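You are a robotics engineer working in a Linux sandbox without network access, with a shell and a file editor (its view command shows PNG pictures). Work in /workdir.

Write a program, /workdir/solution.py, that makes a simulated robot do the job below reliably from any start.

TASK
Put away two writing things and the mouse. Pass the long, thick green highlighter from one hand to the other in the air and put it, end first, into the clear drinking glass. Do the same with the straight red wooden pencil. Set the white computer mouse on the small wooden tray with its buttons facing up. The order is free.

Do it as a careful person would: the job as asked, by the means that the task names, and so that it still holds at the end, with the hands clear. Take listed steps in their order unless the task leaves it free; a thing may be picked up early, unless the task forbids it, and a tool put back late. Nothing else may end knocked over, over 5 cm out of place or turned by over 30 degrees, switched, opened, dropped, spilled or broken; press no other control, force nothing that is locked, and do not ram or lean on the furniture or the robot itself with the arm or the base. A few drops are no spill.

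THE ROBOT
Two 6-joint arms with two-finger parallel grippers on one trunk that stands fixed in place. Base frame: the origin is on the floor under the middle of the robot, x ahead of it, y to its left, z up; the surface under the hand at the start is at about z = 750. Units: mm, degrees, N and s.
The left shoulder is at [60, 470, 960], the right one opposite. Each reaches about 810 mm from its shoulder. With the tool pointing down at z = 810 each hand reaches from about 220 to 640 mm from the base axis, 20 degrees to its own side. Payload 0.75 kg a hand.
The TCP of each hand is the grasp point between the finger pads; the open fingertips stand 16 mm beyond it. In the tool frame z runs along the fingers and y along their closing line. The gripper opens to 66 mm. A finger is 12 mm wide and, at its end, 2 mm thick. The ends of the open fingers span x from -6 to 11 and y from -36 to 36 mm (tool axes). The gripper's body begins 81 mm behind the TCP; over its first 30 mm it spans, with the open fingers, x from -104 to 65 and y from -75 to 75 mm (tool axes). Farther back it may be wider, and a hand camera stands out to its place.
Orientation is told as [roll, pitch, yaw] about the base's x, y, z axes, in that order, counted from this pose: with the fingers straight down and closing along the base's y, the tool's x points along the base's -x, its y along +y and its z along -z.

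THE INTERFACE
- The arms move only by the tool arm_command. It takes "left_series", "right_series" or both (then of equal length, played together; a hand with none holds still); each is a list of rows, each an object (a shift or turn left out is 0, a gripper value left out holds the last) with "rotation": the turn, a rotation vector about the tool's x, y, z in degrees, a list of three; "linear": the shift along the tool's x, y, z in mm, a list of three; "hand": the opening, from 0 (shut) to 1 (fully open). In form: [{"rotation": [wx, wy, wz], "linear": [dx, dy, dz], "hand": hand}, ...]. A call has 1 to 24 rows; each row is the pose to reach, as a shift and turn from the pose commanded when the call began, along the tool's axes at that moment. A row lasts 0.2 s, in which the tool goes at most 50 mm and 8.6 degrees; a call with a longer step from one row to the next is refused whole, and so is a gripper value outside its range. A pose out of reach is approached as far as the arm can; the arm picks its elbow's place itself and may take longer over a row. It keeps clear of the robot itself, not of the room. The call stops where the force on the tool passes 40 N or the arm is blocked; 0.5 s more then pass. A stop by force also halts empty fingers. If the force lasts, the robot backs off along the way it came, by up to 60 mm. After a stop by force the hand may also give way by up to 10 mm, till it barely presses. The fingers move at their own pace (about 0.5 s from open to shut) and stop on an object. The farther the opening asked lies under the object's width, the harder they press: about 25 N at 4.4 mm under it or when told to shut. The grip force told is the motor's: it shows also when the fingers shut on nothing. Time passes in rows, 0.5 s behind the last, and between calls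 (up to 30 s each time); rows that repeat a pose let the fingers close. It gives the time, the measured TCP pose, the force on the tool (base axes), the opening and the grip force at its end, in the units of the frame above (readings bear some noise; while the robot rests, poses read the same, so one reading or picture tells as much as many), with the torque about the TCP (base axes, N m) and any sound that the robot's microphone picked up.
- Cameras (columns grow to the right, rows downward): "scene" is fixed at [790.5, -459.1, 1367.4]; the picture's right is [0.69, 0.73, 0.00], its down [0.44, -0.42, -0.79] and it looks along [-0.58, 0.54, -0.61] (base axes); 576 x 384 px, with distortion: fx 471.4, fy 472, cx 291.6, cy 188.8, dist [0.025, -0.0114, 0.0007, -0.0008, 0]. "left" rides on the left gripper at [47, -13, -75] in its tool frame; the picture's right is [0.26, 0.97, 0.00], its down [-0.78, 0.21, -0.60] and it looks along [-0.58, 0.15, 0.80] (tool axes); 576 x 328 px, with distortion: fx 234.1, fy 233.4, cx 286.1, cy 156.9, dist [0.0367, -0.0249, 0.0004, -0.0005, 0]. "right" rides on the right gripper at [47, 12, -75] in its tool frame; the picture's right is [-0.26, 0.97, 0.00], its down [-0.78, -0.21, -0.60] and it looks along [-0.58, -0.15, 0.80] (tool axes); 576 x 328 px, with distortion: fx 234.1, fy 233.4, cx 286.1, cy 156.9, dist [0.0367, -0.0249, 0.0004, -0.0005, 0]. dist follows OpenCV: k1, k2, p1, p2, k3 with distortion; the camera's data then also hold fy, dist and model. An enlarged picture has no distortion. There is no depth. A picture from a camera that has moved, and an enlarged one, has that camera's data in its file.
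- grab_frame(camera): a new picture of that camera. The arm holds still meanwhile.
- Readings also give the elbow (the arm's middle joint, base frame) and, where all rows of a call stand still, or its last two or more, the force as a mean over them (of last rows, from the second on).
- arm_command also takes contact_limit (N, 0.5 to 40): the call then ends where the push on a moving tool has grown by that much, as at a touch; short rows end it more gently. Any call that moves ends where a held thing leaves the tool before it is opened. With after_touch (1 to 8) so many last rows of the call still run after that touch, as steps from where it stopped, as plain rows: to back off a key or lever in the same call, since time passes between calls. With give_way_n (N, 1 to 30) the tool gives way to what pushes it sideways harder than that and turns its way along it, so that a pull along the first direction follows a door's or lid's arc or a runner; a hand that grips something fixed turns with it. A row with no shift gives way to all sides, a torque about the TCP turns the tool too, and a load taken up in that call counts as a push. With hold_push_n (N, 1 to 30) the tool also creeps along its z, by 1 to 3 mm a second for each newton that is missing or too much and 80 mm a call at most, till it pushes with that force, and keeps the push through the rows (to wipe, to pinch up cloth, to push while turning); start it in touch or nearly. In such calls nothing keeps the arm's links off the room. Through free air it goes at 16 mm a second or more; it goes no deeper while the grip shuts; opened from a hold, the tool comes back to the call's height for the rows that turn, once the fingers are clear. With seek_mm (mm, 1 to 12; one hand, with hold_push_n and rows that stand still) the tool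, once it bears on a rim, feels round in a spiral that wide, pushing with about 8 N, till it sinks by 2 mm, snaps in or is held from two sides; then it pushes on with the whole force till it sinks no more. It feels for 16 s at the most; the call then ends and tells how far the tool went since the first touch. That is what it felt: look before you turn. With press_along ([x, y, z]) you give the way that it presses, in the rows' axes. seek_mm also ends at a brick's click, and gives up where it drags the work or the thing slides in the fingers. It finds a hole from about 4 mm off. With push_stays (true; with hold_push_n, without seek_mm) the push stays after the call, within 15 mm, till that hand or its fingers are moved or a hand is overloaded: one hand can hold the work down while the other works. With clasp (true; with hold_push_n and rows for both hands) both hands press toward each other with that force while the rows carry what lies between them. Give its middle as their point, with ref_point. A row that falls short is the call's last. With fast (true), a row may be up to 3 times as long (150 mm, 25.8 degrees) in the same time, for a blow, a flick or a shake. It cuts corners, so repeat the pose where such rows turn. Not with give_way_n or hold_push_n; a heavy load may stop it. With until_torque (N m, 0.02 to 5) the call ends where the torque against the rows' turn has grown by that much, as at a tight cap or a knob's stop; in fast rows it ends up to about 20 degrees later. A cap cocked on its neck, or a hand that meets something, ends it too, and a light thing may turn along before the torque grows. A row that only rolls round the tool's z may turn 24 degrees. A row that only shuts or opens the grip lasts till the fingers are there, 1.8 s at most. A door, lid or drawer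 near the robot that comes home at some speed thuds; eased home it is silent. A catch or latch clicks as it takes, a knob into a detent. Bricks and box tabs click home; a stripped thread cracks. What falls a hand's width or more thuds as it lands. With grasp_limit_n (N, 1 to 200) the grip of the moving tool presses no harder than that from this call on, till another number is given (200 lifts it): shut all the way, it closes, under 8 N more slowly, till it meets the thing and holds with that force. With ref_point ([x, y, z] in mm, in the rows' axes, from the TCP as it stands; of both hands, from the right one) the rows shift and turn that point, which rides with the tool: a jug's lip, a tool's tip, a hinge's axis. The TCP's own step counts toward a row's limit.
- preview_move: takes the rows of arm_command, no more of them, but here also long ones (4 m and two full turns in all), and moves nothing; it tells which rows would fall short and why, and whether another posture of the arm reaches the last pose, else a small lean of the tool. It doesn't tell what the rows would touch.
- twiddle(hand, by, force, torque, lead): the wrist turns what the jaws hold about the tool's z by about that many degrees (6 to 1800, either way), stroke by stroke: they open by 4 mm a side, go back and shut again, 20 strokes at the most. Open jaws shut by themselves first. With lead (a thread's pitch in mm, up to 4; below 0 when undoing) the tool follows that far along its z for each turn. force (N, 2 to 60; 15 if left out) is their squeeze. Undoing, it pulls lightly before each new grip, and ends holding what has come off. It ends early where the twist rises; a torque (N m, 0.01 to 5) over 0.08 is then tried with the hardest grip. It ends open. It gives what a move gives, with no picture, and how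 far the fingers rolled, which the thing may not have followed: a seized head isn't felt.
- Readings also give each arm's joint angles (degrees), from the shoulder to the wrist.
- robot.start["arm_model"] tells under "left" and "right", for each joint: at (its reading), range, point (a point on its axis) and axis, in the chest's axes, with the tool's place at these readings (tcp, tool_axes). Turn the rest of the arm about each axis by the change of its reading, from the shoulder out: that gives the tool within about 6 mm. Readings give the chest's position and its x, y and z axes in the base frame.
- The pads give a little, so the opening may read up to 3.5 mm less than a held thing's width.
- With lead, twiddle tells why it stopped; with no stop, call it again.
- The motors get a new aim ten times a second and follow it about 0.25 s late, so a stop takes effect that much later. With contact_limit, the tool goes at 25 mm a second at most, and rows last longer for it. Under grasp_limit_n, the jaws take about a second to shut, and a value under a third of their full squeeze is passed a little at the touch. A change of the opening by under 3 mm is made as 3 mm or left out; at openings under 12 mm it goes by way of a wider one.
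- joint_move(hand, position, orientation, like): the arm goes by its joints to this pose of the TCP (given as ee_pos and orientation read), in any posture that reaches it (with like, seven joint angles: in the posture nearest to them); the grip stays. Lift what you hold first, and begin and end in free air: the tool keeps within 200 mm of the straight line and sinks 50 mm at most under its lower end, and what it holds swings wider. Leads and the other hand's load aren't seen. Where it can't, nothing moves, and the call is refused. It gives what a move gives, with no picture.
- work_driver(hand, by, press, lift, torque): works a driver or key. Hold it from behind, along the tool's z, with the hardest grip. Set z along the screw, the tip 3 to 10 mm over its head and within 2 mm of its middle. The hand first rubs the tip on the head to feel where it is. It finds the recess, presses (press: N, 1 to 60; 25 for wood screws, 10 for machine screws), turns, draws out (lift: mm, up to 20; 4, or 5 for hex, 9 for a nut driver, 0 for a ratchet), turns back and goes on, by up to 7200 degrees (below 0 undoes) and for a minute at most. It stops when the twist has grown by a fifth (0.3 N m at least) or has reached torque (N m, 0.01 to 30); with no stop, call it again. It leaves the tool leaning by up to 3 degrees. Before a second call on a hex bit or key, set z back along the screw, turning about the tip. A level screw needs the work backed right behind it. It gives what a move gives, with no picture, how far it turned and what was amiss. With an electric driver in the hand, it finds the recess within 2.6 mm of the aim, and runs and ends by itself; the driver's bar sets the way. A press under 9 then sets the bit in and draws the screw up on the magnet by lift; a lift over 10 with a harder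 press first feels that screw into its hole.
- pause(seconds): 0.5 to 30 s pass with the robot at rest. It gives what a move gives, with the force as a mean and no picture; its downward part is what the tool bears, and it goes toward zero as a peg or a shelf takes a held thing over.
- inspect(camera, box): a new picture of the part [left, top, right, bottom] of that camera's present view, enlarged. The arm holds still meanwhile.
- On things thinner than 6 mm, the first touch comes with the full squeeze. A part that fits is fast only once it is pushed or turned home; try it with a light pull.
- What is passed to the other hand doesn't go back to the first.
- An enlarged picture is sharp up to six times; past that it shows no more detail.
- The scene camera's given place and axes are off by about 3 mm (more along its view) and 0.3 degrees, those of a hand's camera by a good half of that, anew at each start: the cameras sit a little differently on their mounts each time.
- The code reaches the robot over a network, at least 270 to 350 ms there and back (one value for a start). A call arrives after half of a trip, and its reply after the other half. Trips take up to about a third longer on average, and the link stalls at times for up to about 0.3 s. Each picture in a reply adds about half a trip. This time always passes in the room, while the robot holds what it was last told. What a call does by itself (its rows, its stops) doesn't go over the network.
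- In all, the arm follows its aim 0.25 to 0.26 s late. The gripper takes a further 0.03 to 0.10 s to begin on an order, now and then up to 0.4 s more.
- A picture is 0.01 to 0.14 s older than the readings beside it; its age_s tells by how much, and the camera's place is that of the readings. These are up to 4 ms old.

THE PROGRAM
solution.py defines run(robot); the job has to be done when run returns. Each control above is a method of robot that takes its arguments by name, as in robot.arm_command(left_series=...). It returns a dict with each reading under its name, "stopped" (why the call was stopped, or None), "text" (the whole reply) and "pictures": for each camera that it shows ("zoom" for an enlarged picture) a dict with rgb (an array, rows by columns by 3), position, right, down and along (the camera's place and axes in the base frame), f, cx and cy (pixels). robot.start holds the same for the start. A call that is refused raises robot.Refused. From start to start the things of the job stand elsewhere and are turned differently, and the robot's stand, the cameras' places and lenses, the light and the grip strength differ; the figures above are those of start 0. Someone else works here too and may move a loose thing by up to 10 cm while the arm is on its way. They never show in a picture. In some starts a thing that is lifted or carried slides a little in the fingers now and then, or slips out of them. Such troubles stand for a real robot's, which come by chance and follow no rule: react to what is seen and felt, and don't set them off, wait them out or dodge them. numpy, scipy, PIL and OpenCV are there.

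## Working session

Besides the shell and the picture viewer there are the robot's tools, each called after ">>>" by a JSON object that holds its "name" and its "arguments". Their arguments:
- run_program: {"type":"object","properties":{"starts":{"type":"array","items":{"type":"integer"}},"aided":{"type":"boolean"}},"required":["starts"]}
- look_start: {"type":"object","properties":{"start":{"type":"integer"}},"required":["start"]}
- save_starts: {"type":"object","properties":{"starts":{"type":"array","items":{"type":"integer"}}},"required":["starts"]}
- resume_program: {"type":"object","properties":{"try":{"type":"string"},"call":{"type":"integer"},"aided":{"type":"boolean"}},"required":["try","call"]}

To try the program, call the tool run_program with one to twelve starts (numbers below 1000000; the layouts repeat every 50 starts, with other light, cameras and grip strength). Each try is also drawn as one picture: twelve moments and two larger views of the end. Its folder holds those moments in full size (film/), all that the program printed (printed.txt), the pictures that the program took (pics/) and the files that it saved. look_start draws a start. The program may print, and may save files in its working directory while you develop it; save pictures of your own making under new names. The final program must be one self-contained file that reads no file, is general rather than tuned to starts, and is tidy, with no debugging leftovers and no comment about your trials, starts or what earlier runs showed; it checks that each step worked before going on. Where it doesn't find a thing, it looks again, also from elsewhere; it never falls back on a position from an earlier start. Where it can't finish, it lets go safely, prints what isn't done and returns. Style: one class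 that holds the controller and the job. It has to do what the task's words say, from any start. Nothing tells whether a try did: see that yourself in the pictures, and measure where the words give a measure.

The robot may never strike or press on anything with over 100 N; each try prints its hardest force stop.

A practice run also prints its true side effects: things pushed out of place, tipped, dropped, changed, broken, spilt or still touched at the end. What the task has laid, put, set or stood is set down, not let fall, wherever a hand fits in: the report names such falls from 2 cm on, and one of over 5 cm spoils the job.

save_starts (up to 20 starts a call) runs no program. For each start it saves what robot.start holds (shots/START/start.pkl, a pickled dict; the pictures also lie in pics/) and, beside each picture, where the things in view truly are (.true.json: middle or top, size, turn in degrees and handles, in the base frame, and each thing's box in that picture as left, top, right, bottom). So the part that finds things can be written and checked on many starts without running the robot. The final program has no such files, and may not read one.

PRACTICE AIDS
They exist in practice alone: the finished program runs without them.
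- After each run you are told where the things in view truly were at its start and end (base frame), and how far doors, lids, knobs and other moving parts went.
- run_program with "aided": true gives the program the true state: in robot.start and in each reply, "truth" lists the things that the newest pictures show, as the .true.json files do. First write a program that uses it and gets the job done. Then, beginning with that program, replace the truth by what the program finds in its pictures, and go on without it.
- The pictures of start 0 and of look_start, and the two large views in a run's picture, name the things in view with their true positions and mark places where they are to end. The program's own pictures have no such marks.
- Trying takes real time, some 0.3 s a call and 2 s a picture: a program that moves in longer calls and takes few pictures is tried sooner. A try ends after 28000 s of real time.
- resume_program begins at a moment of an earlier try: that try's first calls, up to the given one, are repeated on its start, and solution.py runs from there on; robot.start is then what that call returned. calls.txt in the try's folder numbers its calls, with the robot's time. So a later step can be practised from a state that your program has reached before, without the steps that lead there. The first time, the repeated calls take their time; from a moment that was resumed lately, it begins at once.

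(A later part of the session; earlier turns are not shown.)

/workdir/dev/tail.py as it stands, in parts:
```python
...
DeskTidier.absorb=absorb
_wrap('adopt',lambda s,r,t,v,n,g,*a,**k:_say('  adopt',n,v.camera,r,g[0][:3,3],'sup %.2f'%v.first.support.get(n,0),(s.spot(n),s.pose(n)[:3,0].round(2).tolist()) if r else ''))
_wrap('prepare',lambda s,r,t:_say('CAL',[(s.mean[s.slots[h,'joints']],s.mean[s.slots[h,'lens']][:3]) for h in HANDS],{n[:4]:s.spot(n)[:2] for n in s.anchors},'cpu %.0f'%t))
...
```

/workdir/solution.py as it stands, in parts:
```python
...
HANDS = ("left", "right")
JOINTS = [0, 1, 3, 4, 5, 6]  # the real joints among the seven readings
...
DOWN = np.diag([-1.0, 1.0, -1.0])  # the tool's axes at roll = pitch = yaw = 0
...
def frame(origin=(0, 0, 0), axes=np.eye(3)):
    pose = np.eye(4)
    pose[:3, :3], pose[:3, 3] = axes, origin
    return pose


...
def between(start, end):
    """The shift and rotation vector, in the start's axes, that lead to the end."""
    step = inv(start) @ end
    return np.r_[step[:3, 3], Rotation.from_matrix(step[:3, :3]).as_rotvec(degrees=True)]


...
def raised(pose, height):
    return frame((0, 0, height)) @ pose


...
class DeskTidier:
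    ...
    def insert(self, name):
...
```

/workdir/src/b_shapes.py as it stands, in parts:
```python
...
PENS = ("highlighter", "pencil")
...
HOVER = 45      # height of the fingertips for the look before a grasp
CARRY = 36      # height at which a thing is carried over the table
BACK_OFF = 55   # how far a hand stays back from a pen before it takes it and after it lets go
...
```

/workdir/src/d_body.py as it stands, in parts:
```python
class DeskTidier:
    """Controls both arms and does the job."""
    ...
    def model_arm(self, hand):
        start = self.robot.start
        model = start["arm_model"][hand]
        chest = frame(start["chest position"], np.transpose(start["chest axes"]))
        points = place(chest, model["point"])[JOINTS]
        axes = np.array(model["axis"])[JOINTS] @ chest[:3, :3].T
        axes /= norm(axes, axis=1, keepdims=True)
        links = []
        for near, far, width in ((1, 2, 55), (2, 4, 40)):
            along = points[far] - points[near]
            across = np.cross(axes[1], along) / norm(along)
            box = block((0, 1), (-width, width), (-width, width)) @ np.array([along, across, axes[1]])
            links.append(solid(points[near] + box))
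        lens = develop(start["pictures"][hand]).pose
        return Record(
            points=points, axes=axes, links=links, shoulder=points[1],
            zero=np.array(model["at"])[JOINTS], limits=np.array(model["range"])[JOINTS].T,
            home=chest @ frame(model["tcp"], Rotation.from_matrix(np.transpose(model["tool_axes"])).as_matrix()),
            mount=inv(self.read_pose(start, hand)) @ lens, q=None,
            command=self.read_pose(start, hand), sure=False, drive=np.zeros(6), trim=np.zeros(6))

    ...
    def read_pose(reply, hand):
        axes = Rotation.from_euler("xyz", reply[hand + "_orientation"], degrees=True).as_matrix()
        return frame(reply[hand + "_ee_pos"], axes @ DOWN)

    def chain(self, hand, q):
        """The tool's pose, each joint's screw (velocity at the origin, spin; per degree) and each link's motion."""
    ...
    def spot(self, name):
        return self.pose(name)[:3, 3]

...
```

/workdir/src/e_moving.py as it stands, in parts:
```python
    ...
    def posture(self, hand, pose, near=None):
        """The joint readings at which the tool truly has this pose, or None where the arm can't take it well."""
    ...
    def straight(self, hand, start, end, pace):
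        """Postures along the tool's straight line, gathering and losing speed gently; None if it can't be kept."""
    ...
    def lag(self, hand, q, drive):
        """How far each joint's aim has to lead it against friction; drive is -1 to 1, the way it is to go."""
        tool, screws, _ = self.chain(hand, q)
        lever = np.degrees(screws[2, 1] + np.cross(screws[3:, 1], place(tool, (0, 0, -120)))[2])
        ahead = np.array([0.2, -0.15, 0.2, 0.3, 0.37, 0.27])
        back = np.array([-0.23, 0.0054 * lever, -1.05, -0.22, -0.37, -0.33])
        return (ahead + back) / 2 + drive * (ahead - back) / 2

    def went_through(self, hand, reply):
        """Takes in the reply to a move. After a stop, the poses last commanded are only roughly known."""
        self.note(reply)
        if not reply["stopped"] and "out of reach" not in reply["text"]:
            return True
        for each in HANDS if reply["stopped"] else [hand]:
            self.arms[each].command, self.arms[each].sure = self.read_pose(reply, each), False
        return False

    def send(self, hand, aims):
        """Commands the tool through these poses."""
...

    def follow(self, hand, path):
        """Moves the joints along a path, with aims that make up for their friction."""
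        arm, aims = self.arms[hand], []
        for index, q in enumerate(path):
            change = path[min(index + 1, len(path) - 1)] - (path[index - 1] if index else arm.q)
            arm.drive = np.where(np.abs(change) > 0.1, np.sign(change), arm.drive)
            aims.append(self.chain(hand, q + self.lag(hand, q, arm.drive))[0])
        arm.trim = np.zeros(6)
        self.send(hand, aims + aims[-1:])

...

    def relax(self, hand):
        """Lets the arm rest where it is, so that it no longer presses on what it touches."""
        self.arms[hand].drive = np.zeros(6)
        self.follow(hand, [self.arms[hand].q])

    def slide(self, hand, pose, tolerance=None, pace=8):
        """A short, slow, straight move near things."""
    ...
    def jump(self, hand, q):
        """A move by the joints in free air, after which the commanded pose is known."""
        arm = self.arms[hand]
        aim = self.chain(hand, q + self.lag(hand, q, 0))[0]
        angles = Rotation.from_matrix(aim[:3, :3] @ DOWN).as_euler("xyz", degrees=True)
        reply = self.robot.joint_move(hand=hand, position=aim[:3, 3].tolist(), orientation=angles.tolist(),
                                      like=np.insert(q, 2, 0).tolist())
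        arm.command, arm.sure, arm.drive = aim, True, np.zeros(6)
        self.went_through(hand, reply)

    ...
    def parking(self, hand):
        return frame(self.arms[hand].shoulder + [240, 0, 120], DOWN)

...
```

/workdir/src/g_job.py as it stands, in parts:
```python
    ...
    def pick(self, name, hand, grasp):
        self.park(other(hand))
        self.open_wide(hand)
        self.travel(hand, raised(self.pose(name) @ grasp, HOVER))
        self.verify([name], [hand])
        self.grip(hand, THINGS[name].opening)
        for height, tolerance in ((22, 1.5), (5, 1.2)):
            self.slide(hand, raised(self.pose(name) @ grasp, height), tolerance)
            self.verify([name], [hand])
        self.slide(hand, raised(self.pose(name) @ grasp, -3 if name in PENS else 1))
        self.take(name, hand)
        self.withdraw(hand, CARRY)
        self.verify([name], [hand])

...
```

```bash
cd /workdir && cp src/e_moving.py /tmp/e_old.py && python3 - <<'EOF'
def sub(f,a,b,n=1):
    s=open('src/'+f).read(); assert s.count(a)==n,(f,a,s.count(a)); open('src/'+f,'w').write(s.replace(a,b))
s=open('src/e_moving.py').read()
a=s.index('    def follow(self'); b=s.index('    def relax(self')
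s=s[:a]+'''    def steer(self, hand, path, leads):
        """Moves the joints along a path with their aims ahead by these leads. Their slack is first taken up gently."""
        arm = self.arms[hand]
        slack = arm.q + leads[0] - arm.aim
        aims = [arm.aim + share * slack for share in (0.55, 0.82, 0.95) if np.abs(slack).max() > 0.5]
        aims += list(np.add(path, leads))
        arm.aim = aims[-1]
        self.send(hand, [self.chain(hand, q)[0] for q in aims + aims[-1:]])

    def follow(self, hand, path):
        """Moves the joints along a path, making up for their friction."""
        arm, leads = self.arms[hand], []
        for index, q in enumerate(path):
            change = path[min(index + 1, len(path) - 1)] - (path[index - 1] if index else arm.q)
            arm.drive = np.where(np.abs(change) > 0.1, np.sign(change), arm.drive)
            leads.append(self.lag(hand, q, arm.drive))
        self.steer(hand, path, leads)

    def settle(self, hand, pose, tolerance):
        """Corrects what friction has left over. A joint that turns back stays short at first, so as not to hunt."""
        arm, trim = self.arms[hand], np.zeros(6)
        for _ in range(6):
            goal, miss = self.posture(hand, pose, arm.q), between(self.pose(hand), pose)
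            if goal is None or (norm(miss[:3]) < tolerance and norm(miss[3:]) < 0.8 * tolerance):
                return
            error = goal - arm.q
            drive = np.where(np.abs(error) > [0.05, 0.07, 0.08, 0.12, 0.12, 0.25], np.sign(error), 0)
            short = drive * [0.03, 0.2, 0.3, 0.05, 0.18, 0.05]
            trim = np.where(drive == arm.drive, trim + error.clip(-0.6, 0.6), -short) * np.abs(drive)
            arm.drive = drive
            self.steer(hand, [goal], [self.lag(hand, goal, drive) + trim])

'''+s[b:]
open('src/e_moving.py','w').write(s)
sub('e_moving.py','''            self.arms[each].command, self.arms[each].sure = self.read_pose(reply, each), False
''','''            arm = self.arms[each]
            arm.command, arm.aim, arm.sure = self.read_pose(reply, each), arm.q, False
''')
sub('e_moving.py','''        aim = self.chain(hand, q + self.lag(hand, q, 0))[0]
        angles = Rotation.from_matrix(aim[:3, :3] @ DOWN).as_euler("xyz", degrees=True)
        reply = self.robot.joint_move(hand=hand, position=aim[:3, 3].tolist(), orientation=angles.tolist(),
                                      like=np.insert(q, 2, 0).tolist())
        arm.command, arm.sure, arm.drive = aim, True, np.zeros(6)
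''','''        aim = q + self.lag(hand, q, 0)
        pose = self.chain(hand, aim)[0]
        angles = Rotation.from_matrix(pose[:3, :3] @ DOWN).as_euler("xyz", degrees=True)
        reply = self.robot.joint_move(hand=hand, position=pose[:3, 3].tolist(), orientation=angles.tolist(),
                                      like=np.insert(q, 2, 0).tolist())
        arm.command, arm.aim, arm.sure, arm.drive = pose, aim, True, np.zeros(6)
''')
sub('d_body.py','sure=False, drive=np.zeros(6), trim=np.zeros(6))','aim=np.array(start[hand + "_joint angles"])[JOINTS],\n            sure=False, drive=np.zeros(6))')
EOF
cat src/[a-g]_*.py > solution.py && cat >> solution.py <<'EOF'

class Old(DeskTidier):
    def follow(self, hand, path):
        arm, aims = self.arms[hand], []
        for index, q in enumerate(path):
            change = path[min(index + 1, len(path) - 1)] - (path[index - 1] if index else arm.q)
            arm.drive = np.where(np.abs(change) > 0.1, np.sign(change), arm.drive)
            arm.aim=q + self.lag(hand, q, arm.drive)
            aims.append(self.chain(hand, arm.aim)[0])
        arm.trim = np.zeros(6)
        self.send(hand, aims + aims[-1:])
    def settle(self, hand, pose, tolerance):
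        arm = self.arms[hand]
        for _ in range(5):
            goal, miss = self.posture(hand, pose, arm.q), between(self.pose(hand), pose)
            if goal is None or (norm(miss[:3]) < tolerance and norm(miss[3:]) < 0.8 * tolerance):
                return
            error = goal - arm.q
            drive = np.where(np.abs(error) > [0.05, 0.07, 0.08, 0.12, 0.12, 0.25], np.sign(error), 0)
            arm.trim = np.where(drive == arm.drive, arm.trim + error.clip(-0.6, 0.6), 0) * np.abs(drive)
            arm.drive = drive; arm.aim=goal + self.lag(hand, goal, drive) + arm.trim
            self.send(hand, [self.chain(hand, arm.aim)[0]] * 2)
def run(robot):
    np.set_printoptions(suppress=True,precision=1,linewidth=200)
    s=DeskTidier(robot); N=[0]; send=s.send
    def cs(*a): N[0]+=1; send(*a)
    s.send=cs
    for h in HANDS: s.jump(h,s.posture(h,s.parking(h)))
    for h,q0 in (('right',[50,48,42,-6,70,20]),('left',[30,22,95,0,60,0])):
        arm=s.arms[h]
        q0=np.array(q0,float); s.follow(h,s.straight(h,arm.q,q0,26)); base=s.chain(h,q0)[0]
        for cls in (Old,DeskTidier):
            s.__class__=cls; rng=np.random.default_rng(1); E=[];F=[];G=[]; n=[]
            for k in range(5):
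                s.slide(h,raised(base,0))
                for up in (-20,-37):
                    pose=frame(rng.normal(size=3)*1.5+[0,0,up])@base; n0=N[0]; s.slide(h,pose,1.2); n.append(N[0]-n0); E.append(s.spot(h)-pose[:3,3])
                pose=frame(rng.normal(size=3)*.7+[0,0,-5])@pose; s.slide(h,pose); F.append(s.spot(h)-pose[:3,3]); p=s.spot(h); s.relax(h); G.append(s.spot(h)-p)
            r=lambda E:(np.sqrt(np.mean(np.square(E),0)),np.abs(E).max(0))
            print(h,cls.__name__,'calls',np.mean(n),'settled',*r(E),'last',*r(F),'relax',*r(G))
EOF
```

```text
(no output)
```

>>> {"name": "run_program", "arguments": {"starts": [14,23], "aided": true}}

```text
start 14: the program ran to its end; ended at 350 s after 206 calls; force stops 0; side effects: none; picture: runs/016_start14/film.png
truly, at the start (base frame, mm): highlighter middle [454.0, 330.0, 758.0], turned 143.0 degrees; drinking glass middle [489.0, -177.0, 796.0], turned -8.0 degrees; pencil middle [376.0, 192.0, 754.0], turned 176.0 degrees; computer mouse middle [428.0, 68.0, 761.0], turned 132.0 degrees; wooden tray middle [350.0, -148.0, 756.0], turned -32.0 degrees; main mouse button middle [412.0, 36.0, 761.0], slid to -0.0 (shut 0.0, open 1.0); scroll wheel middle [407.0, 49.0, 763.0], turned to -0.0 degrees (shut 0.0, open 360.0); menu mouse button middle [395.0, 56.0, 761.0], slid to -0.0 (shut 0.0, open 1.0); cassette middle [565.0, 200.0, 756.0], turned -87.0 degrees; patch lead plug middle [531.0, 307.0, 755.0], turned -11.0 degrees; recorder stop key middle [605.0, 326.0, 806.0], slid to -0.0 (shut 0.0, open 3.0); recorder forward key middle [605.0, 353.0, 806.0], slid to -0.0 (shut 0.0, open 3.0); recorder rewind key middle [605.0, 380.0, 806.0], slid to -0.0 (shut 0.0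, open 3.0); sponge middle [590.0, -200.0, 766.0]; recorder play key middle [605.0, 407.0, 806.0], slid to -0.0 (shut 0.0, open 3.0); patch lead middle [543.0, 429.0, 753.0]
truly, at the end (base frame, mm): highlighter middle [454.0, 330.0, 758.0], turned 143.0 degrees; drinking glass middle [489.0, -177.0, 796.0], turned -8.0 degrees; pencil middle [376.0, 192.0, 754.0], turned 176.0 degrees; computer mouse middle [428.0, 68.0, 761.0], turned 132.0 degrees; wooden tray middle [350.0, -148.0, 756.0], turned -32.0 degrees; patch lead plug middle [531.0, 307.0, 755.0], turned -11.0 degrees; main mouse button middle [412.0, 36.0, 761.0], slid to -0.0 (shut 0.0, open 1.0); scroll wheel middle [407.0, 49.0, 763.0], turned to -0.0 degrees (shut 0.0, open 360.0); cassette middle [565.0, 200.0, 756.0], turned -87.0 degrees; menu mouse button middle [395.0, 56.0, 761.0], slid to -0.0 (shut 0.0, open 1.0); recorder stop key middle [605.0, 326.0, 806.0], slid to -0.0 (shut 0.0, open 3.0); recorder forward key middle [605.0, 353.0, 806.0], slid to -0.0 (shut 0.0, open 3.0); recorder rewind key middle [605.0, 380.0, 806.0], slid to -0.0 (shut 0.0, open 3.0); patch lead middle [543.0, 429.0, 753.0]; recorder play key middle [605.0, 407.0, 806.0], slid to -0.0 (shut 0.0, open 3.0); microphone plug middle [676.0, 225.0, 756.0], turned -90.0 degrees
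truly, parts that move: main mouse button slides from 0 (shut) to 1 (open) mm: -0 at the start, -0 to -0 on the way, -0 at the end; scroll wheel turns from 0 (shut) to 360 (open) degrees: -0 at the start, -0 to -0 on the way, -0 at the end; menu mouse button slides from 0 (shut) to 1 (open) mm: -0 at the start, -0 to -0 on the way, -0 at the end; recorder stop key slides from 0 (shut) to 3 (open) mm: -0 at the start, -0 to -0 on the way, -0 at the end; recorder forward key slides from 0 (shut) to 3 (open) mm: -0 at the start, -0 to -0 on the way, -0 at the end; recorder rewind key slides from 0 (shut) to 3 (open) mm: -0 at the start, -0 to -0 on the way, -0 at the end; recorder play key slides from 0 (shut) to 3 (open) mm: -0 at the start, -0 to -0 on the way, -0 at the end; recorder record key slides from 0 (shut) to 3 (open) mm: -0 at the start, -0 to -0 on the way, -0 at the end
right Old calls 4.9 settled [1.7 0.9 5.1] [ 3.9  1.8 11.5] last [1.5 1.4 3.1] [2.9 2.3 5. ] relax [1.1 0.8 3.2] [1.6 1.5 5. ]
right DeskTidier calls 4.5 settled [0.4 0.4 0.6] [0.8 0.8 1. ] last [1.  1.1 3.8] [1.9 2.2 5.1] relax [0.4 0.5 1.4] [0.8 0.7 2.5]
left Old calls 2.1 settled [0.4 0.6 0.6] [0.8 0.8 0.9] last [1.  1.1 1.4] [1.9 2.1 2.5] relax [0.3 0.2 0.4] [0.4 0.2 0.8]
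left DeskTidier calls 2.6 settled [0.6 0.4 0.6] [1.1 0.9 1.1] last [1.1 0.9 1.7] [1.8 1.4 2.5] relax [0.3 0.3 0.2] [0.5 0.4 0.4]

start 23: the program ran to its end; ended at 339 s after 193 calls; force stops 0; side effects: none; picture: runs/016_start23/film.png
truly, at the start (base frame, mm): highlighter middle [487.0, 255.0, 758.0], turned 101.0 degrees; drinking glass middle [568.0, -115.0, 796.0], turned 53.0 degrees; pencil middle [383.0, 251.0, 754.0], turned -122.0 degrees; computer mouse middle [447.0, -18.0, 761.0], turned -25.0 degrees; wooden tray middle [481.0, -256.0, 756.0], turned 27.0 degrees; main mouse button middle [448.0, 17.0, 761.0], slid to -0.0 (shut 0.0, open 1.0); menu mouse button middle [473.0, 6.0, 761.0], slid to -0.0 (shut 0.0, open 1.0); patch lead plug middle [581.0, 257.0, 755.0], turned -11.0 degrees; cassette middle [615.0, 150.0, 756.0], turned -87.0 degrees; recorder stop key middle [655.0, 276.0, 806.0], slid to -0.0 (shut 0.0, open 3.0); recorder forward key middle [655.0, 303.0, 806.0], slid to -0.0 (shut 0.0, open 3.0); recorder rewind key middle [655.0, 330.0, 806.0], slid to -0.0 (shut 0.0, open 3.0)
truly, at the end (base frame, mm): highlighter middle [487.0, 255.0, 758.0], turned 101.0 degrees; drinking glass middle [568.0, -115.0, 796.0], turned 53.0 degrees; pencil middle [383.0, 251.0, 754.0], turned -122.0 degrees; computer mouse middle [447.0, -18.0, 761.0], turned -25.0 degrees; wooden tray middle [481.0, -256.0, 756.0], turned 27.0 degrees; menu mouse button middle [473.0, 6.0, 761.0], slid to -0.0 (shut 0.0, open 1.0); main mouse button middle [448.0, 17.0, 761.0], slid to -0.0 (shut 0.0, open 1.0); patch lead plug middle [581.0, 257.0, 755.0], turned -11.0 degrees; cassette middle [615.0, 150.0, 756.0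], turned -87.0 degrees; recorder stop key middle [655.0, 276.0, 806.0], slid to -0.0 (shut 0.0, open 3.0); patch lead middle [593.0, 379.0, 753.0]; recorder forward key middle [655.0, 303.0, 806.0], slid to -0.0 (shut 0.0, open 3.0); recorder rewind key middle [655.0, 330.0, 806.0], slid to -0.0 (shut 0.0, open 3.0); recorder play key middle [655.0, 357.0, 806.0], slid to -0.0 (shut 0.0, open 3.0); recorder record key middle [655.0, 384.0, 806.0], slid to -0.0 (shut 0.0, open 3.0); recorder lid middle [727.0, 330.0, 808.0], turned to -0.0 degrees (shut 0.0, open 95.0)
truly, parts that move: main mouse button slides from 0 (shut) to 1 (open) mm: -0 at the start, -0 to -0 on the way, -0 at the end; menu mouse button slides from 0 (shut) to 1 (open) mm: -0 at the start, -0 to -0 on the way, -0 at the end; recorder stop key slides from 0 (shut) to 3 (open) mm: -0 at the start, -0 to -0 on the way, -0 at the end; recorder forward key slides from 0 (shut) to 3 (open) mm: -0 at the start, -0 to -0 on the way, -0 at the end; recorder rewind key slides from 0 (shut) to 3 (open) mm: -0 at the start, -0 to -0 on the way, -0 at the end; recorder play key slides from 0 (shut) to 3 (open) mm: -0 at the start, -0 to -0 on the way, -0 at the end; recorder record key slides from 0 (shut) to 3 (open) mm: -0 at the start, -0 to -0 on the way, -0 at the end; recorder lid turns from 0 (shut) to 95 (open) degrees: -0 at the start, -0 to -0 on the way, -0 at the end
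right Old calls 4.3 settled [0.6 0.5 1.1] [1.8 0.9 2.3] last [0.5 0.9 2.9] [0.7 1.7 4.6] relax [0.5 0.4 1.5] [0.8 0.7 2.9]
right DeskTidier calls 5.0 settled [0.6 0.7 1.2] [0.9 1.1 2.8] last [0.9 0.5 2.6] [1.  0.7 5.6] relax [0.6 0.6 1.3] [1.1 1.3 2.6]
left Old calls 1.6 settled [0.6 0.5 0.5] [1.1 0.8 0.8] last [1.4 1.2 0.8] [2.3 2.4 1.5] relax [0.5 0.5 0.3] [0.7 0.8 0.5]
left DeskTidier calls 1.9 settled [0.5 0.3 0.5] [0.9 0.5 0.9] last [0.8 1.3 1.1] [1.5 2.  1.7] relax [0.5 0.4 0.3] [0.6 0.8 0.5]
```

```bash
cd /workdir && python3 - <<'EOF'
def sub(f,a,b,n=1):
    s=open('src/'+f).read(); assert s.count(a)==n,(f,a,s.count(a)); open('src/'+f,'w').write(s.replace(a,b))
sub('g_job.py','raised(self.pose(name) @ grasp, -3 if name in PENS else 1))','raised(self.pose(name) @ grasp, -TOUCH))')
sub('b_shapes.py','CARRY = 36 ','TOUCH = 2.5     # how far under the table the fingertips are aimed, to be sure that they reach it\nCARRY = 36 ')
EOF
sed -i "s/elif ' adopt ' in l and cal and ' True ' in l and not.*/elif ' adopt ' in l and cal and ' True ' in l and 'HOME' not in l: print(l[:150])/" dev/s.py
sed -i "s/_say('  adopt',n,v.camera,r,/_say('  adopt',n,v.camera,r,'HOME' if k else '',/" dev/tail.py
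cat >> dev/s.py <<'EOF'
        elif ' adopt ' in l and 'HOME' in l and ' False ' in l: print(l[:100])
EOF
./build.sh
```

```text
(no output)
```

>>> {"name": "run_program", "arguments": {"starts": [7,8,9,10,11,12,15,16], "aided": true}}

```text
start 7: the program ran to its end; ended at 465 s after 227 calls; force stops 0; side effects: none; picture: runs/017_start7/film.png
truly, at the start (base frame, mm): highlighter middle [491.0, 195.0, 758.0], turned 151.0 degrees; drinking glass middle [552.0, 0.0, 796.0], turned -20.0 degrees; pencil middle [391.0, 166.0, 754.0], turned 91.0 degrees; computer mouse middle [418.0, -76.0, 761.0], turned 91.0 degrees; wooden tray middle [411.0, -230.0, 756.0], turned -52.0 degrees; menu mouse button middle [385.0, -64.0, 761.0], slid to -0.0 (shut 0.0, open 1.0); scroll wheel middle [390.0, -77.0, 763.0], turned to -0.0 degrees (shut 0.0, open 360.0); main mouse button middle [386.0, -90.0, 761.0], slid to -0.0 (shut 0.0, open 1.0); patch lead plug middle [581.0, 257.0, 755.0], turned -11.0 degrees; cassette middle [615.0, 150.0, 756.0], turned -87.0 degrees; recorder stop key middle [655.0, 276.0, 806.0], slid to -0.0 (shut 0.0, open 3.0); recorder forward key middle [655.0, 303.0, 806.0], slid to -0.0 (shut 0.0, open 3.0); recorder rewind key middle [655.0, 330.0, 806.0], slid to -0.0 (shut 0.0, open 3.0)
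truly, at the end (base frame, mm): highlighter middle [537.0, -1.0, 819.0], turned -1.0 degrees; drinking glass middle [552.0, 0.0, 796.0], turned -20.0 degrees; pencil middle [564.0, -20.0, 831.0], turned 99.0 degrees; computer mouse middle [414.0, -228.0, 768.0], turned 38.0 degrees; wooden tray middle [414.0, -228.0, 756.0], turned -52.0 degrees; main mouse button middle [383.0, -210.0, 769.0], slid to -0.0 (shut 0.0, open 1.0); menu mouse button middle [404.0, -193.0, 770.0], slid to -0.0 (shut 0.0, open 1.0); patch lead middle [593.0, 379.0, 753.0]
truly, parts that move: menu mouse button slides from 0 (shut) to 1 (open) mm: -0 at the start, -0 to -0 on the way, -0 at the end; scroll wheel turns from 0 (shut) to 360 (open) degrees: -0 at the start, -0 to -0 on the way, -0 at the end; main mouse button slides from 0 (shut) to 1 (open) mm: -0 at the start, -0 to -0 on the way, -0 at the end; recorder stop key slides from 0 (shut) to 3 (open) mm: -0 at the start, -0 to -0 on the way, -0 at the end; recorder forward key slides from 0 (shut) to 3 (open) mm: -0 at the start, -0 to -0 on the way, -0 at the end; recorder rewind key slides from 0 (shut) to 3 (open) mm: -0 at the start, -0 to -0 on the way, -0 at the end; recorder play key slides from 0 (shut) to 3 (open) mm: -0 at the start, -0 to -0 on the way, -0 at the end; recorder record key slides from 0 (shut) to 3 (open) mm: -0 at the start, -0 to -0 on the way, -0 at the end
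All three things are put away.

start 8: the program ran to its end; ended at 468 s after 222 calls; force stops 0; side effects: none; picture: runs/017_start8/film.png
truly, at the start (base frame, mm): highlighter middle [478.0, 310.0, 758.0], turned -71.0 degrees; drinking glass middle [493.0, -2.0, 796.0], turned -71.0 degrees; pencil middle [356.0, 202.0, 754.0], turned 129.0 degrees; computer mouse middle [372.0, -62.0, 761.0], turned -167.0 degrees; wooden tray middle [301.0, -220.0, 756.0], turned -34.0 degrees; menu mouse button middle [367.0, -97.0, 761.0], slid to -0.0 (shut 0.0, open 1.0); main mouse button middle [393.0, -91.0, 761.0], slid to -0.0 (shut 0.0, open 1.0); patch lead plug middle [531.0, 307.0, 755.0], turned -11.0 degrees; recorder stop key middle [605.0, 326.0, 806.0], slid to -0.0 (shut 0.0, open 3.0); cassette middle [565.0, 200.0, 756.0], turned -87.0 degrees; recorder forward key middle [605.0, 353.0, 806.0], slid to -0.0 (shut 0.0, open 3.0); recorder rewind key middle [605.0, 380.0, 806.0], slid to -0.0 (shut 0.0, open 3.0); recorder play key middle [605.0, 407.0, 806.0], slid to -0.0 (shut 0.0, open 3.0); recorder record key middle [605.0, 434.0, 806.0], slid to -0.0 (shut 0.0, open 3.0); patch lead middle [543.0, 429.0, 753.0]; sponge middle [590.0, -200.0, 766.0]
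truly, at the end (base frame, mm): highlighter middle [479.0, -1.0, 819.0], turned -177.0 degrees; drinking glass middle [493.0, -2.0, 796.0], turned -71.0 degrees; pencil middle [471.0, -12.0, 831.0], turned 3.0 degrees; computer mouse middle [302.0, -219.0, 768.0], turned 56.0 degrees; wooden tray middle [301.0, -219.0, 756.0], turned -34.0 degrees; main mouse button middle [267.0, -211.0, 769.0], slid to -0.0 (shut 0.0, open 1.0); patch lead middle [543.0, 429.0, 753.0]; menu mouse button middle [282.0, -189.0, 770.0], slid to -0.0 (shut 0.0, open 1.0); recorder record key middle [605.0, 434.0, 806.0], slid to -0.0 (shut 0.0, open 3.0); patch lead plug middle [547.0, 548.0, 755.0], turned -171.0 degrees; recorder play key middle [605.0, 407.0, 806.0], slid to -0.0 (shut 0.0, open 3.0); recorder rewind key middle [605.0, 380.0, 806.0], slid to -0.0 (shut 0.0, open 3.0); recorder forward key middle [605.0, 353.0, 806.0], slid to -0.0 (shut 0.0, open 3.0); patch lead plug middle [531.0, 307.0, 755.0], turned -11.0 degrees; recorder stop key middle [605.0, 326.0, 806.0], slid to -0.0 (shut 0.0, open 3.0)
truly, parts that move: menu mouse button slides from 0 (shut) to 1 (open) mm: -0 at the start, -0 to -0 on the way, -0 at the end; main mouse button slides from 0 (shut) to 1 (open) mm: -0 at the start, -0 to -0 on the way, -0 at the end; recorder stop key slides from 0 (shut) to 3 (open) mm: -0 at the start, -0 to -0 on the way, -0 at the end; recorder forward key slides from 0 (shut) to 3 (open) mm: -0 at the start, -0 to -0 on the way, -0 at the end; recorder rewind key slides from 0 (shut) to 3 (open) mm: -0 at the start, -0 to -0 on the way, -0 at the end; recorder play key slides from 0 (shut) to 3 (open) mm: -0 at the start, -0 to -0 on the way, -0 at the end; recorder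 record key slides from 0 (shut) to 3 (open) mm: -0 at the start, -0 to -0 on the way, -0 at the end; scroll wheel turns from 0 (shut) to 360 (open) degrees: -0 at the start, -0 to -0 on the way, -0 at the end
All three things are put away.

start 9: the program ran to its end; ended at 470 s after 237 calls; force stops 0; side effects: none; picture: runs/017_start9/film.png
truly, at the start (base frame, mm): highlighter middle [524.0, 177.0, 758.0], turned 84.0 degrees; drinking glass middle [535.0, -292.0, 796.0], turned 106.0 degrees; pencil middle [441.0, 143.0, 754.0], turned 111.0 degrees; computer mouse middle [512.0, -103.0, 761.0], turned 121.0 degrees; wooden tray middle [396.0, -250.0, 756.0], turned 56.0 degrees; menu mouse button middle [477.0, -108.0, 761.0], slid to -0.0 (shut 0.0, open 1.0); patch lead plug middle [581.0, 207.0, 755.0], turned -11.0 degrees; cassette middle [615.0, 100.0, 756.0], turned -87.0 degrees; main mouse button middle [491.0, -131.0, 761.0], slid to -0.0 (shut 0.0, open 1.0); recorder stop key middle [655.0, 226.0, 806.0], slid to -0.0 (shut 0.0, open 3.0); recorder forward key middle [655.0, 253.0, 806.0], slid to -0.0 (shut 0.0, open 3.0); recorder rewind key middle [655.0, 280.0, 806.0], slid to -0.0 (shut 0.0, open 3.0); recorder play key middle [655.0, 307.0, 806.0], slid to -0.0 (shut 0.0, open 3.0); patch lead middle [593.0, 329.0, 753.0]; recorder record key middle [655.0, 334.0, 806.0], slid to -0.0 (shut 0.0, open 3.0)
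truly, at the end (base frame, mm): highlighter middle [539.0, -284.0, 816.0], turned 87.0 degrees; drinking glass middle [535.0, -292.0, 796.0], turned 106.0 degrees; pencil middle [528.0, -315.0, 831.0], turned 94.0 degrees; computer mouse middle [394.0, -248.0, 768.0], turned 147.0 degrees; wooden tray middle [395.0, -249.0, 756.0], turned 56.0 degrees; main mouse button middle [387.0, -283.0, 769.0], slid to -0.0 (shut 0.0, open 1.0); scroll wheel middle [378.0, -272.0, 771.0], turned to -0.0 degrees (shut 0.0, open 360.0); menu mouse button middle [365.0, -268.0, 769.0], slid to -0.0 (shut 0.0, open 1.0); patch lead plug middle [597.0, 448.0, 755.0], turned -171.0 degrees
truly, parts that move: menu mouse button slides from 0 (shut) to 1 (open) mm: -0 at the start, -0 to -0 on the way, -0 at the end; main mouse button slides from 0 (shut) to 1 (open) mm: -0 at the start, -0 to -0 on the way, -0 at the end; recorder stop key slides from 0 (shut) to 3 (open) mm: -0 at the start, -0 to -0 on the way, -0 at the end; recorder forward key slides from 0 (shut) to 3 (open) mm: -0 at the start, -0 to -0 on the way, -0 at the end; recorder rewind key slides from 0 (shut) to 3 (open) mm: -0 at the start, -0 to -0 on the way, -0 at the end; recorder play key slides from 0 (shut) to 3 (open) mm: -0 at the start, -0 to -0 on the way, -0 at the end; recorder record key slides from 0 (shut) to 3 (open) mm: -0 at the start, -0 to -0 on the way, -0 at the end; scroll wheel turns from 0 (shut) to 360 (open) degrees: -0 at the start, -0 to -0 on the way, -0 at the end
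the pencil is not where it was expected
All three things are put away.

start 10: the program ran to its end; ended at 519 s after 260 calls; force stops 0; side effects: none; picture: runs/017_start10/film.png
truly, at the start (base frame, mm): highlighter middle [520.0, 218.0, 758.0], turned 113.0 degrees; drinking glass middle [569.0, -147.0, 796.0], turned 179.0 degrees; pencil middle [355.0, 112.0, 754.0], turned -149.0 degrees; computer mouse middle [441.0, -30.0, 761.0], turned -72.0 degrees; wooden tray middle [456.0, -230.0, 756.0], turned -79.0 degrees; main mouse button middle [468.0, -7.0, 761.0], slid to -0.0 (shut 0.0, open 1.0); menu mouse button middle [476.0, -33.0, 761.0], slid to -0.0 (shut 0.0, open 1.0); patch lead plug middle [581.0, 207.0, 755.0], turned -11.0 degrees; cassette middle [615.0, 100.0, 756.0], turned -87.0 degrees; recorder stop key middle [655.0, 226.0, 806.0], slid to -0.0 (shut 0.0, open 3.0); recorder forward key middle [655.0, 253.0, 806.0], slid to -0.0 (shut 0.0, open 3.0); recorder rewind key middle [655.0, 280.0, 806.0], slid to -0.0 (shut 0.0, open 3.0); patch lead middle [593.0, 329.0, 753.0]; recorder play key middle [655.0, 307.0, 806.0], slid to -0.0 (shut 0.0, open 3.0); recorder record key middle [655.0, 334.0, 806.0], slid to -0.0 (shut 0.0, open 3.0)
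truly, at the end (base frame, mm): highlighter middle [555.0, -140.0, 819.0], turned -25.0 degrees; drinking glass middle [569.0, -147.0, 796.0], turned 179.0 degrees; pencil middle [586.0, -166.0, 833.0], turned -21.0 degrees; computer mouse middle [456.0, -230.0, 768.0], turned -170.0 degrees; wooden tray middle [455.0, -230.0, 756.0], turned -79.0 degrees; menu mouse button middle [449.0, -265.0, 769.0], slid to -0.0 (shut 0.0, open 1.0); scroll wheel middle [461.0, -258.0, 772.0], turned to -0.0 degrees (shut 0.0, open 360.0); main mouse button middle [475.0, -260.0, 769.0], slid to -0.0 (shut 0.0, open 1.0); patch lead plug middle [597.0, 448.0, 755.0], turned -171.0 degrees
truly, parts that move: main mouse button slides from 0 (shut) to 1 (open) mm: -0 at the start, -0 to -0 on the way, -0 at the end; menu mouse button slides from 0 (shut) to 1 (open) mm: -0 at the start, -0 to -0 on the way, -0 at the end; recorder stop key slides from 0 (shut) to 3 (open) mm: -0 at the start, -0 to -0 on the way, -0 at the end; recorder forward key slides from 0 (shut) to 3 (open) mm: -0 at the start, -0 to -0 on the way, -0 at the end; recorder rewind key slides from 0 (shut) to 3 (open) mm: -0 at the start, -0 to -0 on the way, -0 at the end; recorder play key slides from 0 (shut) to 3 (open) mm: -0 at the start, -0 to -0 on the way, -0 at the end; recorder record key slides from 0 (shut) to 3 (open) mm: -0 at the start, -0 to -0 on the way, -0 at the end; scroll wheel turns from 0 (shut) to 360 (open) degrees: -0 at the start, -0 to -0 on the way, -0 at the end
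the mouse has left the right hand
All three things are put away.

start 11: the program ran to its end; ended at 446 s after 227 calls; force stops 0; side effects: none; picture: runs/017_start11/film.png
truly, at the start (base frame, mm): highlighter middle [443.0, 318.0, 758.0], turned -131.0 degrees; drinking glass middle [486.0, -229.0, 796.0], turned -177.0 degrees; pencil middle [291.0, 179.0, 754.0], turned 101.0 degrees; computer mouse middle [371.0, 1.0, 761.0], turned -20.0 degrees; wooden tray middle [324.0, -243.0, 756.0], turned -37.0 degrees; main mouse button middle [370.0, 36.0, 761.0], slid to -0.0 (shut 0.0, open 1.0); scroll wheel middle [381.0, 27.0, 763.0], turned to -0.0 degrees (shut 0.0, open 360.0); menu mouse button middle [395.0, 27.0, 761.0], slid to -0.0 (shut 0.0, open 1.0); cassette middle [565.0, 150.0, 756.0], turned -87.0 degrees; patch lead plug middle [531.0, 257.0, 755.0], turned -11.0 degrees; recorder stop key middle [605.0, 276.0, 806.0], slid to -0.0 (shut 0.0, open 3.0); recorder forward key middle [605.0, 303.0, 806.0], slid to -0.0 (shut 0.0, open 3.0); recorder rewind key middle [605.0, 330.0, 806.0], slid to -0.0 (shut 0.0, open 3.0); recorder play key middle [605.0, 357.0, 806.0], slid to -0.0 (shut 0.0, open 3.0); patch lead middle [543.0, 379.0, 753.0]; recorder record key middle [605.0, 384.0, 806.0], slid to -0.0 (shut 0.0, open 3.0)
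truly, at the end (base frame, mm): highlighter middle [484.0, -221.0, 816.0], turned 91.0 degrees; drinking glass middle [486.0, -229.0, 796.0], turned -177.0 degrees; pencil middle [491.0, -253.0, 832.0], turned 80.0 degrees; computer mouse middle [328.0, -238.0, 768.0], turned -129.0 degrees; wooden tray middle [327.0, -239.0, 756.0], turned -38.0 degrees; menu mouse button middle [346.0, -268.0, 770.0], slid to -0.0 (shut 0.0, open 1.0); scroll wheel middle [350.0, -255.0, 772.0], turned to -0.0 degrees (shut 0.0, open 360.0); main mouse button middle [362.0, -248.0, 769.0], slid to -0.0 (shut 0.0, open 1.0); patch lead plug middle [547.0, 498.0, 755.0], turned -171.0 degrees; patch lead middle [543.0, 379.0, 753.0]; recorder record key middle [605.0, 384.0, 806.0], slid to -0.0 (shut 0.0, open 3.0); recorder play key middle [605.0, 357.0, 806.0], slid to -0.0 (shut 0.0, open 3.0); recorder rewind key middle [605.0, 330.0, 806.0], slid to -0.0 (shut 0.0, open 3.0); usb stick middle [571.0, 583.0, 754.0], turned -70.0 degrees; recorder forward key middle [605.0, 303.0, 806.0], slid to -0.0 (shut 0.0, open 3.0)
truly, parts that move: main mouse button slides from 0 (shut) to 1 (open) mm: -0 at the start, -0 to -0 on the way, -0 at the end; scroll wheel turns from 0 (shut) to 360 (open) degrees: -0 at the start, -0 to -0 on the way, -0 at the end; menu mouse button slides from 0 (shut) to 1 (open) mm: -0 at the start, -0 to -0 on the way, -0 at the end; recorder stop key slides from 0 (shut) to 3 (open) mm: -0 at the start, -0 to -0 on the way, -0 at the end; recorder forward key slides from 0 (shut) to 3 (open) mm: -0 at the start, -0 to -0 on the way, -0 at the end; recorder rewind key slides from 0 (shut) to 3 (open) mm: -0 at the start, -0 to -0 on the way, -0 at the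 end; recorder play key slides from 0 (shut) to 3 (open) mm: -0 at the start, -0 to -0 on the way, -0 at the end; recorder record key slides from 0 (shut) to 3 (open) mm: -0 at the start, -0 to -0 on the way, -0 at the end
All three things are put away.

start 12: the program ran to its end; ended at 423 s after 215 calls; force stops 0; side effects: none; picture: runs/017_start12/film.png
truly, at the start (base frame, mm): highlighter middle [430.0, 281.0, 758.0], turned -139.0 degrees; drinking glass middle [480.0, -209.0, 796.0], turned -68.0 degrees; pencil middle [344.0, 122.0, 754.0], turned -88.0 degrees; computer mouse middle [371.0, -37.0, 761.0], turned 134.0 degrees; wooden tray middle [328.0, -231.0, 756.0], turned -113.0 degrees; main mouse button middle [357.0, -69.0, 761.0], slid to -0.0 (shut 0.0, open 1.0); scroll wheel middle [351.0, -57.0, 763.0], turned to -0.0 degrees (shut 0.0, open 360.0); menu mouse button middle [338.0, -50.0, 761.0], slid to -0.0 (shut 0.0, open 1.0); patch lead plug middle [531.0, 257.0, 755.0], turned -11.0 degrees; cassette middle [565.0, 150.0, 756.0], turned -87.0 degrees; recorder stop key middle [605.0, 276.0, 806.0], slid to -0.0 (shut 0.0, open 3.0); recorder forward key middle [605.0, 303.0, 806.0], slid to -0.0 (shut 0.0, open 3.0); sponge middle [590.0, -250.0, 766.0]; recorder rewind key middle [605.0, 330.0, 806.0], slid to -0.0 (shut 0.0, open 3.0); recorder play key middle [605.0, 357.0, 806.0], slid to -0.0 (shut 0.0, open 3.0); patch lead middle [543.0, 379.0, 753.0]
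truly, at the end (base frame, mm): highlighter middle [483.0, -201.0, 816.0], turned 93.0 degrees; drinking glass middle [480.0, -209.0, 796.0], turned -68.0 degrees; pencil middle [480.0, -234.0, 833.0], turned -68.0 degrees; computer mouse middle [328.0, -231.0, 768.0], turned 157.0 degrees; wooden tray middle [327.0, -231.0, 756.0], turned -113.0 degrees; main mouse button middle [328.0, -266.0, 768.0], slid to -0.0 (shut 0.0, open 1.0); scroll wheel middle [317.0, -257.0, 771.0], turned to -0.0 degrees (shut 0.0, open 360.0); menu mouse button middle [303.0, -256.0, 770.0], slid to -0.0 (shut 0.0, open 1.0); sponge middle [590.0, -250.0, 766.0]; notebook cover middle [700.0, -470.0, 762.0], turned to -0.0 degrees (shut 0.0, open 178.0); notebook middle [700.0, -470.0, 755.0], turned 94.0 degrees; rechargeable battery middle [700.0, -40.0, 757.0], turned -90.0 degrees; rechargeable battery middle [700.0, -10.0, 757.0], turned -90.0 degrees
truly, parts that move: main mouse button slides from 0 (shut) to 1 (open) mm: -0 at the start, -0 to -0 on the way, -0 at the end; scroll wheel turns from 0 (shut) to 360 (open) degrees: -0 at the start, -0 to -0 on the way, -0 at the end; menu mouse button slides from 0 (shut) to 1 (open) mm: -0 at the start, -0 to -0 on the way, -0 at the end; recorder stop key slides from 0 (shut) to 3 (open) mm: -0 at the start, -0 to -0 on the way, -0 at the end; recorder forward key slides from 0 (shut) to 3 (open) mm: -0 at the start, -0 to -0 on the way, -0 at the end; recorder rewind key slides from 0 (shut) to 3 (open) mm: -0 at the start, -0 to -0 on the way, -0 at the end; recorder play key slides from 0 (shut) to 3 (open) mm: -0 at the start, -0 to -0 on the way, -0 at the end; recorder record key slides from 0 (shut) to 3 (open) mm: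 -0 at the start, -0 to -0 on the way, -0 at the end
All three things are put away.

start 15: the program ran to its end; ended at 447 s after 216 calls; force stops 0; side effects: none; picture: runs/017_start15/film.png
truly, at the start (base frame, mm): highlighter middle [453.0, 250.0, 758.0], turned -4.0 degrees; drinking glass middle [493.0, -58.0, 796.0], turned -58.0 degrees; pencil middle [320.0, 114.0, 754.0], turned -115.0 degrees; computer mouse middle [310.0, -48.0, 761.0], turned 115.0 degrees; wooden tray middle [400.0, -291.0, 756.0], turned -74.0 degrees; main mouse button middle [286.0, -74.0, 761.0], slid to -0.0 (shut 0.0, open 1.0); menu mouse button middle [275.0, -50.0, 761.0], slid to -0.0 (shut 0.0, open 1.0); patch lead plug middle [531.0, 207.0, 755.0], turned -11.0 degrees; recorder stop key middle [605.0, 226.0, 806.0], slid to -0.0 (shut 0.0, open 3.0); recorder forward key middle [605.0, 253.0, 806.0], slid to -0.0 (shut 0.0, open 3.0); recorder rewind key middle [605.0, 280.0, 806.0], slid to -0.0 (shut 0.0, open 3.0); recorder play key middle [605.0, 307.0, 806.0], slid to -0.0 (shut 0.0, open 3.0); cassette middle [565.0, 100.0, 756.0], turned -87.0 degrees; recorder record key middle [605.0, 334.0, 806.0], slid to -0.0 (shut 0.0, open 3.0); patch lead middle [543.0, 329.0, 753.0]; recorder lid middle [677.0, 280.0, 808.0], turned to -0.0 degrees (shut 0.0, open 95.0)
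truly, at the end (base frame, mm): highlighter middle [488.0, -51.0, 816.0], turned 151.0 degrees; drinking glass middle [493.0, -58.0, 796.0], turned -58.0 degrees; pencil middle [513.0, -74.0, 832.0], turned -19.0 degrees; computer mouse middle [400.0, -290.0, 768.0], turned -164.0 degrees; wooden tray middle [400.0, -291.0, 756.0], turned -74.0 degrees; menu mouse button middle [397.0, -326.0, 770.0], slid to -0.0 (shut 0.0, open 1.0); main mouse button middle [422.0, -318.0, 768.0], slid to -0.0 (shut 0.0, open 1.0); patch lead plug middle [547.0, 448.0, 755.0], turned -171.0 degrees; usb stick middle [571.0, 533.0, 754.0], turned -70.0 degrees; patch lead middle [543.0, 329.0, 753.0]; recorder record key middle [605.0, 334.0, 806.0], slid to -0.0 (shut 0.0, open 3.0); recorder play key middle [605.0, 307.0, 806.0], slid to -0.0 (shut 0.0, open 3.0)
truly, parts that move: main mouse button slides from 0 (shut) to 1 (open) mm: -0 at the start, -0 to -0 on the way, -0 at the end; menu mouse button slides from 0 (shut) to 1 (open) mm: -0 at the start, -0 to -0 on the way, -0 at the end; recorder stop key slides from 0 (shut) to 3 (open) mm: -0 at the start, -0 to -0 on the way, -0 at the end; recorder forward key slides from 0 (shut) to 3 (open) mm: -0 at the start, -0 to -0 on the way, -0 at the end; recorder rewind key slides from 0 (shut) to 3 (open) mm: -0 at the start, -0 to -0 on the way, -0 at the end; recorder play key slides from 0 (shut) to 3 (open) mm: -0 at the start, -0 to -0 on the way, -0 at the end; recorder record key slides from 0 (shut) to 3 (open) mm: -0 at the start, -0 to -0 on the way, -0 at the end; recorder lid turns from 0 (shut) to 95 (open) degrees: -0 at the start, -0 to -0 on the way, -0 at the end
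All three things are put away.

start 16: the program ran to its end; ended at 438 s after 220 calls; force stops 0; side effects: none; picture: runs/017_start16/film.png
truly, at the start (base frame, mm): highlighter middle [457.0, 36.0, 758.0], turned -149.0 degrees; drinking glass middle [460.0, -91.0, 796.0], turned 88.0 degrees; pencil middle [295.0, 133.0, 754.0], turned 91.0 degrees; computer mouse middle [282.0, -77.0, 761.0], turned -162.0 degrees; wooden tray middle [390.0, -228.0, 756.0], turned 80.0 degrees; main mouse button middle [305.0, -104.0, 761.0], slid to -0.0 (shut 0.0, open 1.0); menu mouse button middle [279.0, -112.0, 761.0], slid to -0.0 (shut 0.0, open 1.0); cassette middle [565.0, 100.0, 756.0], turned -87.0 degrees; patch lead plug middle [531.0, 207.0, 755.0], turned -11.0 degrees; recorder stop key middle [605.0, 226.0, 806.0], slid to -0.0 (shut 0.0, open 3.0); recorder forward key middle [605.0, 253.0, 806.0], slid to -0.0 (shut 0.0, open 3.0); recorder rewind key middle [605.0, 280.0, 806.0], slid to -0.0 (shut 0.0, open 3.0); recorder play key middle [605.0, 307.0, 806.0], slid to -0.0 (shut 0.0, open 3.0); patch lead middle [543.0, 329.0, 753.0]; recorder record key middle [605.0, 334.0, 806.0], slid to -0.0 (shut 0.0, open 3.0); microphone plug middle [676.0, 125.0, 756.0], turned -90.0 degrees
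truly, at the end (base frame, mm): highlighter middle [475.0, -88.0, 819.0], turned 3.0 degrees; drinking glass middle [460.0, -91.0, 796.0], turned 88.0 degrees; pencil middle [436.0, -92.0, 831.0], turned -19.0 degrees; computer mouse middle [389.0, -228.0, 768.0], turned 169.0 degrees; wooden tray middle [389.0, -229.0, 756.0], turned 80.0 degrees; menu mouse button middle [370.0, -258.0, 769.0], slid to -0.0 (shut 0.0, open 1.0); scroll wheel middle [384.0, -256.0, 771.0], turned to -0.0 degrees (shut 0.0, open 360.0); main mouse button middle [396.0, -263.0, 768.0], slid to -0.0 (shut 0.0, open 1.0); patch lead middle [543.0, 329.0, 753.0]; recorder record key middle [605.0, 334.0, 806.0], slid to -0.0 (shut 0.0, open 3.0); recorder play key middle [605.0, 307.0, 806.0], slid to -0.0 (shut 0.0, open 3.0)
truly, parts that move: main mouse button slides from 0 (shut) to 1 (open) mm: -0 at the start, -0 to -0 on the way, -0 at the end; menu mouse button slides from 0 (shut) to 1 (open) mm: -0 at the start, -0 to -0 on the way, -0 at the end; recorder stop key slides from 0 (shut) to 3 (open) mm: -0 at the start, -0 to -0 on the way, -0 at the end; recorder forward key slides from 0 (shut) to 3 (open) mm: -0 at the start, -0 to -0 on the way, -0 at the end; recorder rewind key slides from 0 (shut) to 3 (open) mm: -0 at the start, -0 to -0 on the way, -0 at the end; recorder play key slides from 0 (shut) to 3 (open) mm: -0 at the start, -0 to -0 on the way, -0 at the end; recorder record key slides from 0 (shut) to 3 (open) mm: -0 at the start, -0 to -0 on the way, -0 at the end; scroll wheel turns from 0 (shut) to 360 (open) degrees: -0 at the start, -0 to -0 on the way, -0 at the end
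All three things are put away.
```

```bash
cd /workdir && python3 dev/s.py 17 | cut -c1-200 | awk '!(/\] slide/ && / (763\.[0-9]?|763\. *)\]/)'; cp solution.py dev/sol_017.py
```

```text
== 017_start7
== 017_start8
[214 444s]   adopt pencil left False HOME [517.8  -5.9 835.2] sup 0.00
== 017_start9
[131 265s] slid high [-3.7  0.4  0.7] -0 deg
[164 319s]   !! verify [] the pencil is not where it was expected
[170 327s]   adopt pencil scene True  [460. 192. 754.] sup 1.00 (array([462.8, 186.3, 754. ]), [-0.36, 0.93, -0.0])
[189 362s] slid penc [ 0.6 -0.3 -3.6] 1 deg
[219 433s] slid penc [-3.5  0.   2.8] 0 deg
== 017_start10
[67 134s] STOP stopped in row 19 (right hand): the held thing left the tool; the commanded pose is now the measured one
[67 134s]   !! send ['right'] the mouse has left the right hand
[69 139s] slide right [ 455.5 -200.4  857.3] miss [ 4.5  1.5 11.6] [ 1.2 -0.8 -0.1] q [ 30  28  87  11  60 -58] w 12.0 F [-0.1, 1.0, -9.3] cpu 0.0
[90 169s]   adopt mouse right True  [ 438. -132.  750.] sup 0.38 (array([ 438.9, -131.9,  750. ]), [0.29, 0.96, -0.0])
[171 335s] slid high [-3.3 -0.1  5.1] 6 deg
[183 358s] slide right [ 509.8 -111.9  897.2] miss [-3.1 -2.6 -4.3] [ 0.7  0.4 -0.1] q [ 55  48  67 -59  76 108] w 30.6 F [2.9, 2.9, -7.2] cpu 0.0
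[206 402s] slid penc [0.4 0.  0.3] -5 deg
== 017_start11
[134 268s] slid high [-3.3  0.3 -0.6] -0 deg
== 017_start12
[96 189s] slid high [-3.7  0.2  0.3] -0 deg
[159 310s] slid penc [ 0.9  0.1 -0.6] -4 deg
[210 411s]   adopt highlighter scene False HOME [ 492.6 -219.6  818.8] sup 0.00
[211 411s]   adopt highlighter scene False HOME [ 492.6 -219.6  818.8] sup 0.00
== 017_start15
[170 347s] slid penc [0.3 0.1 0.1] -5 deg
== 017_start16
```

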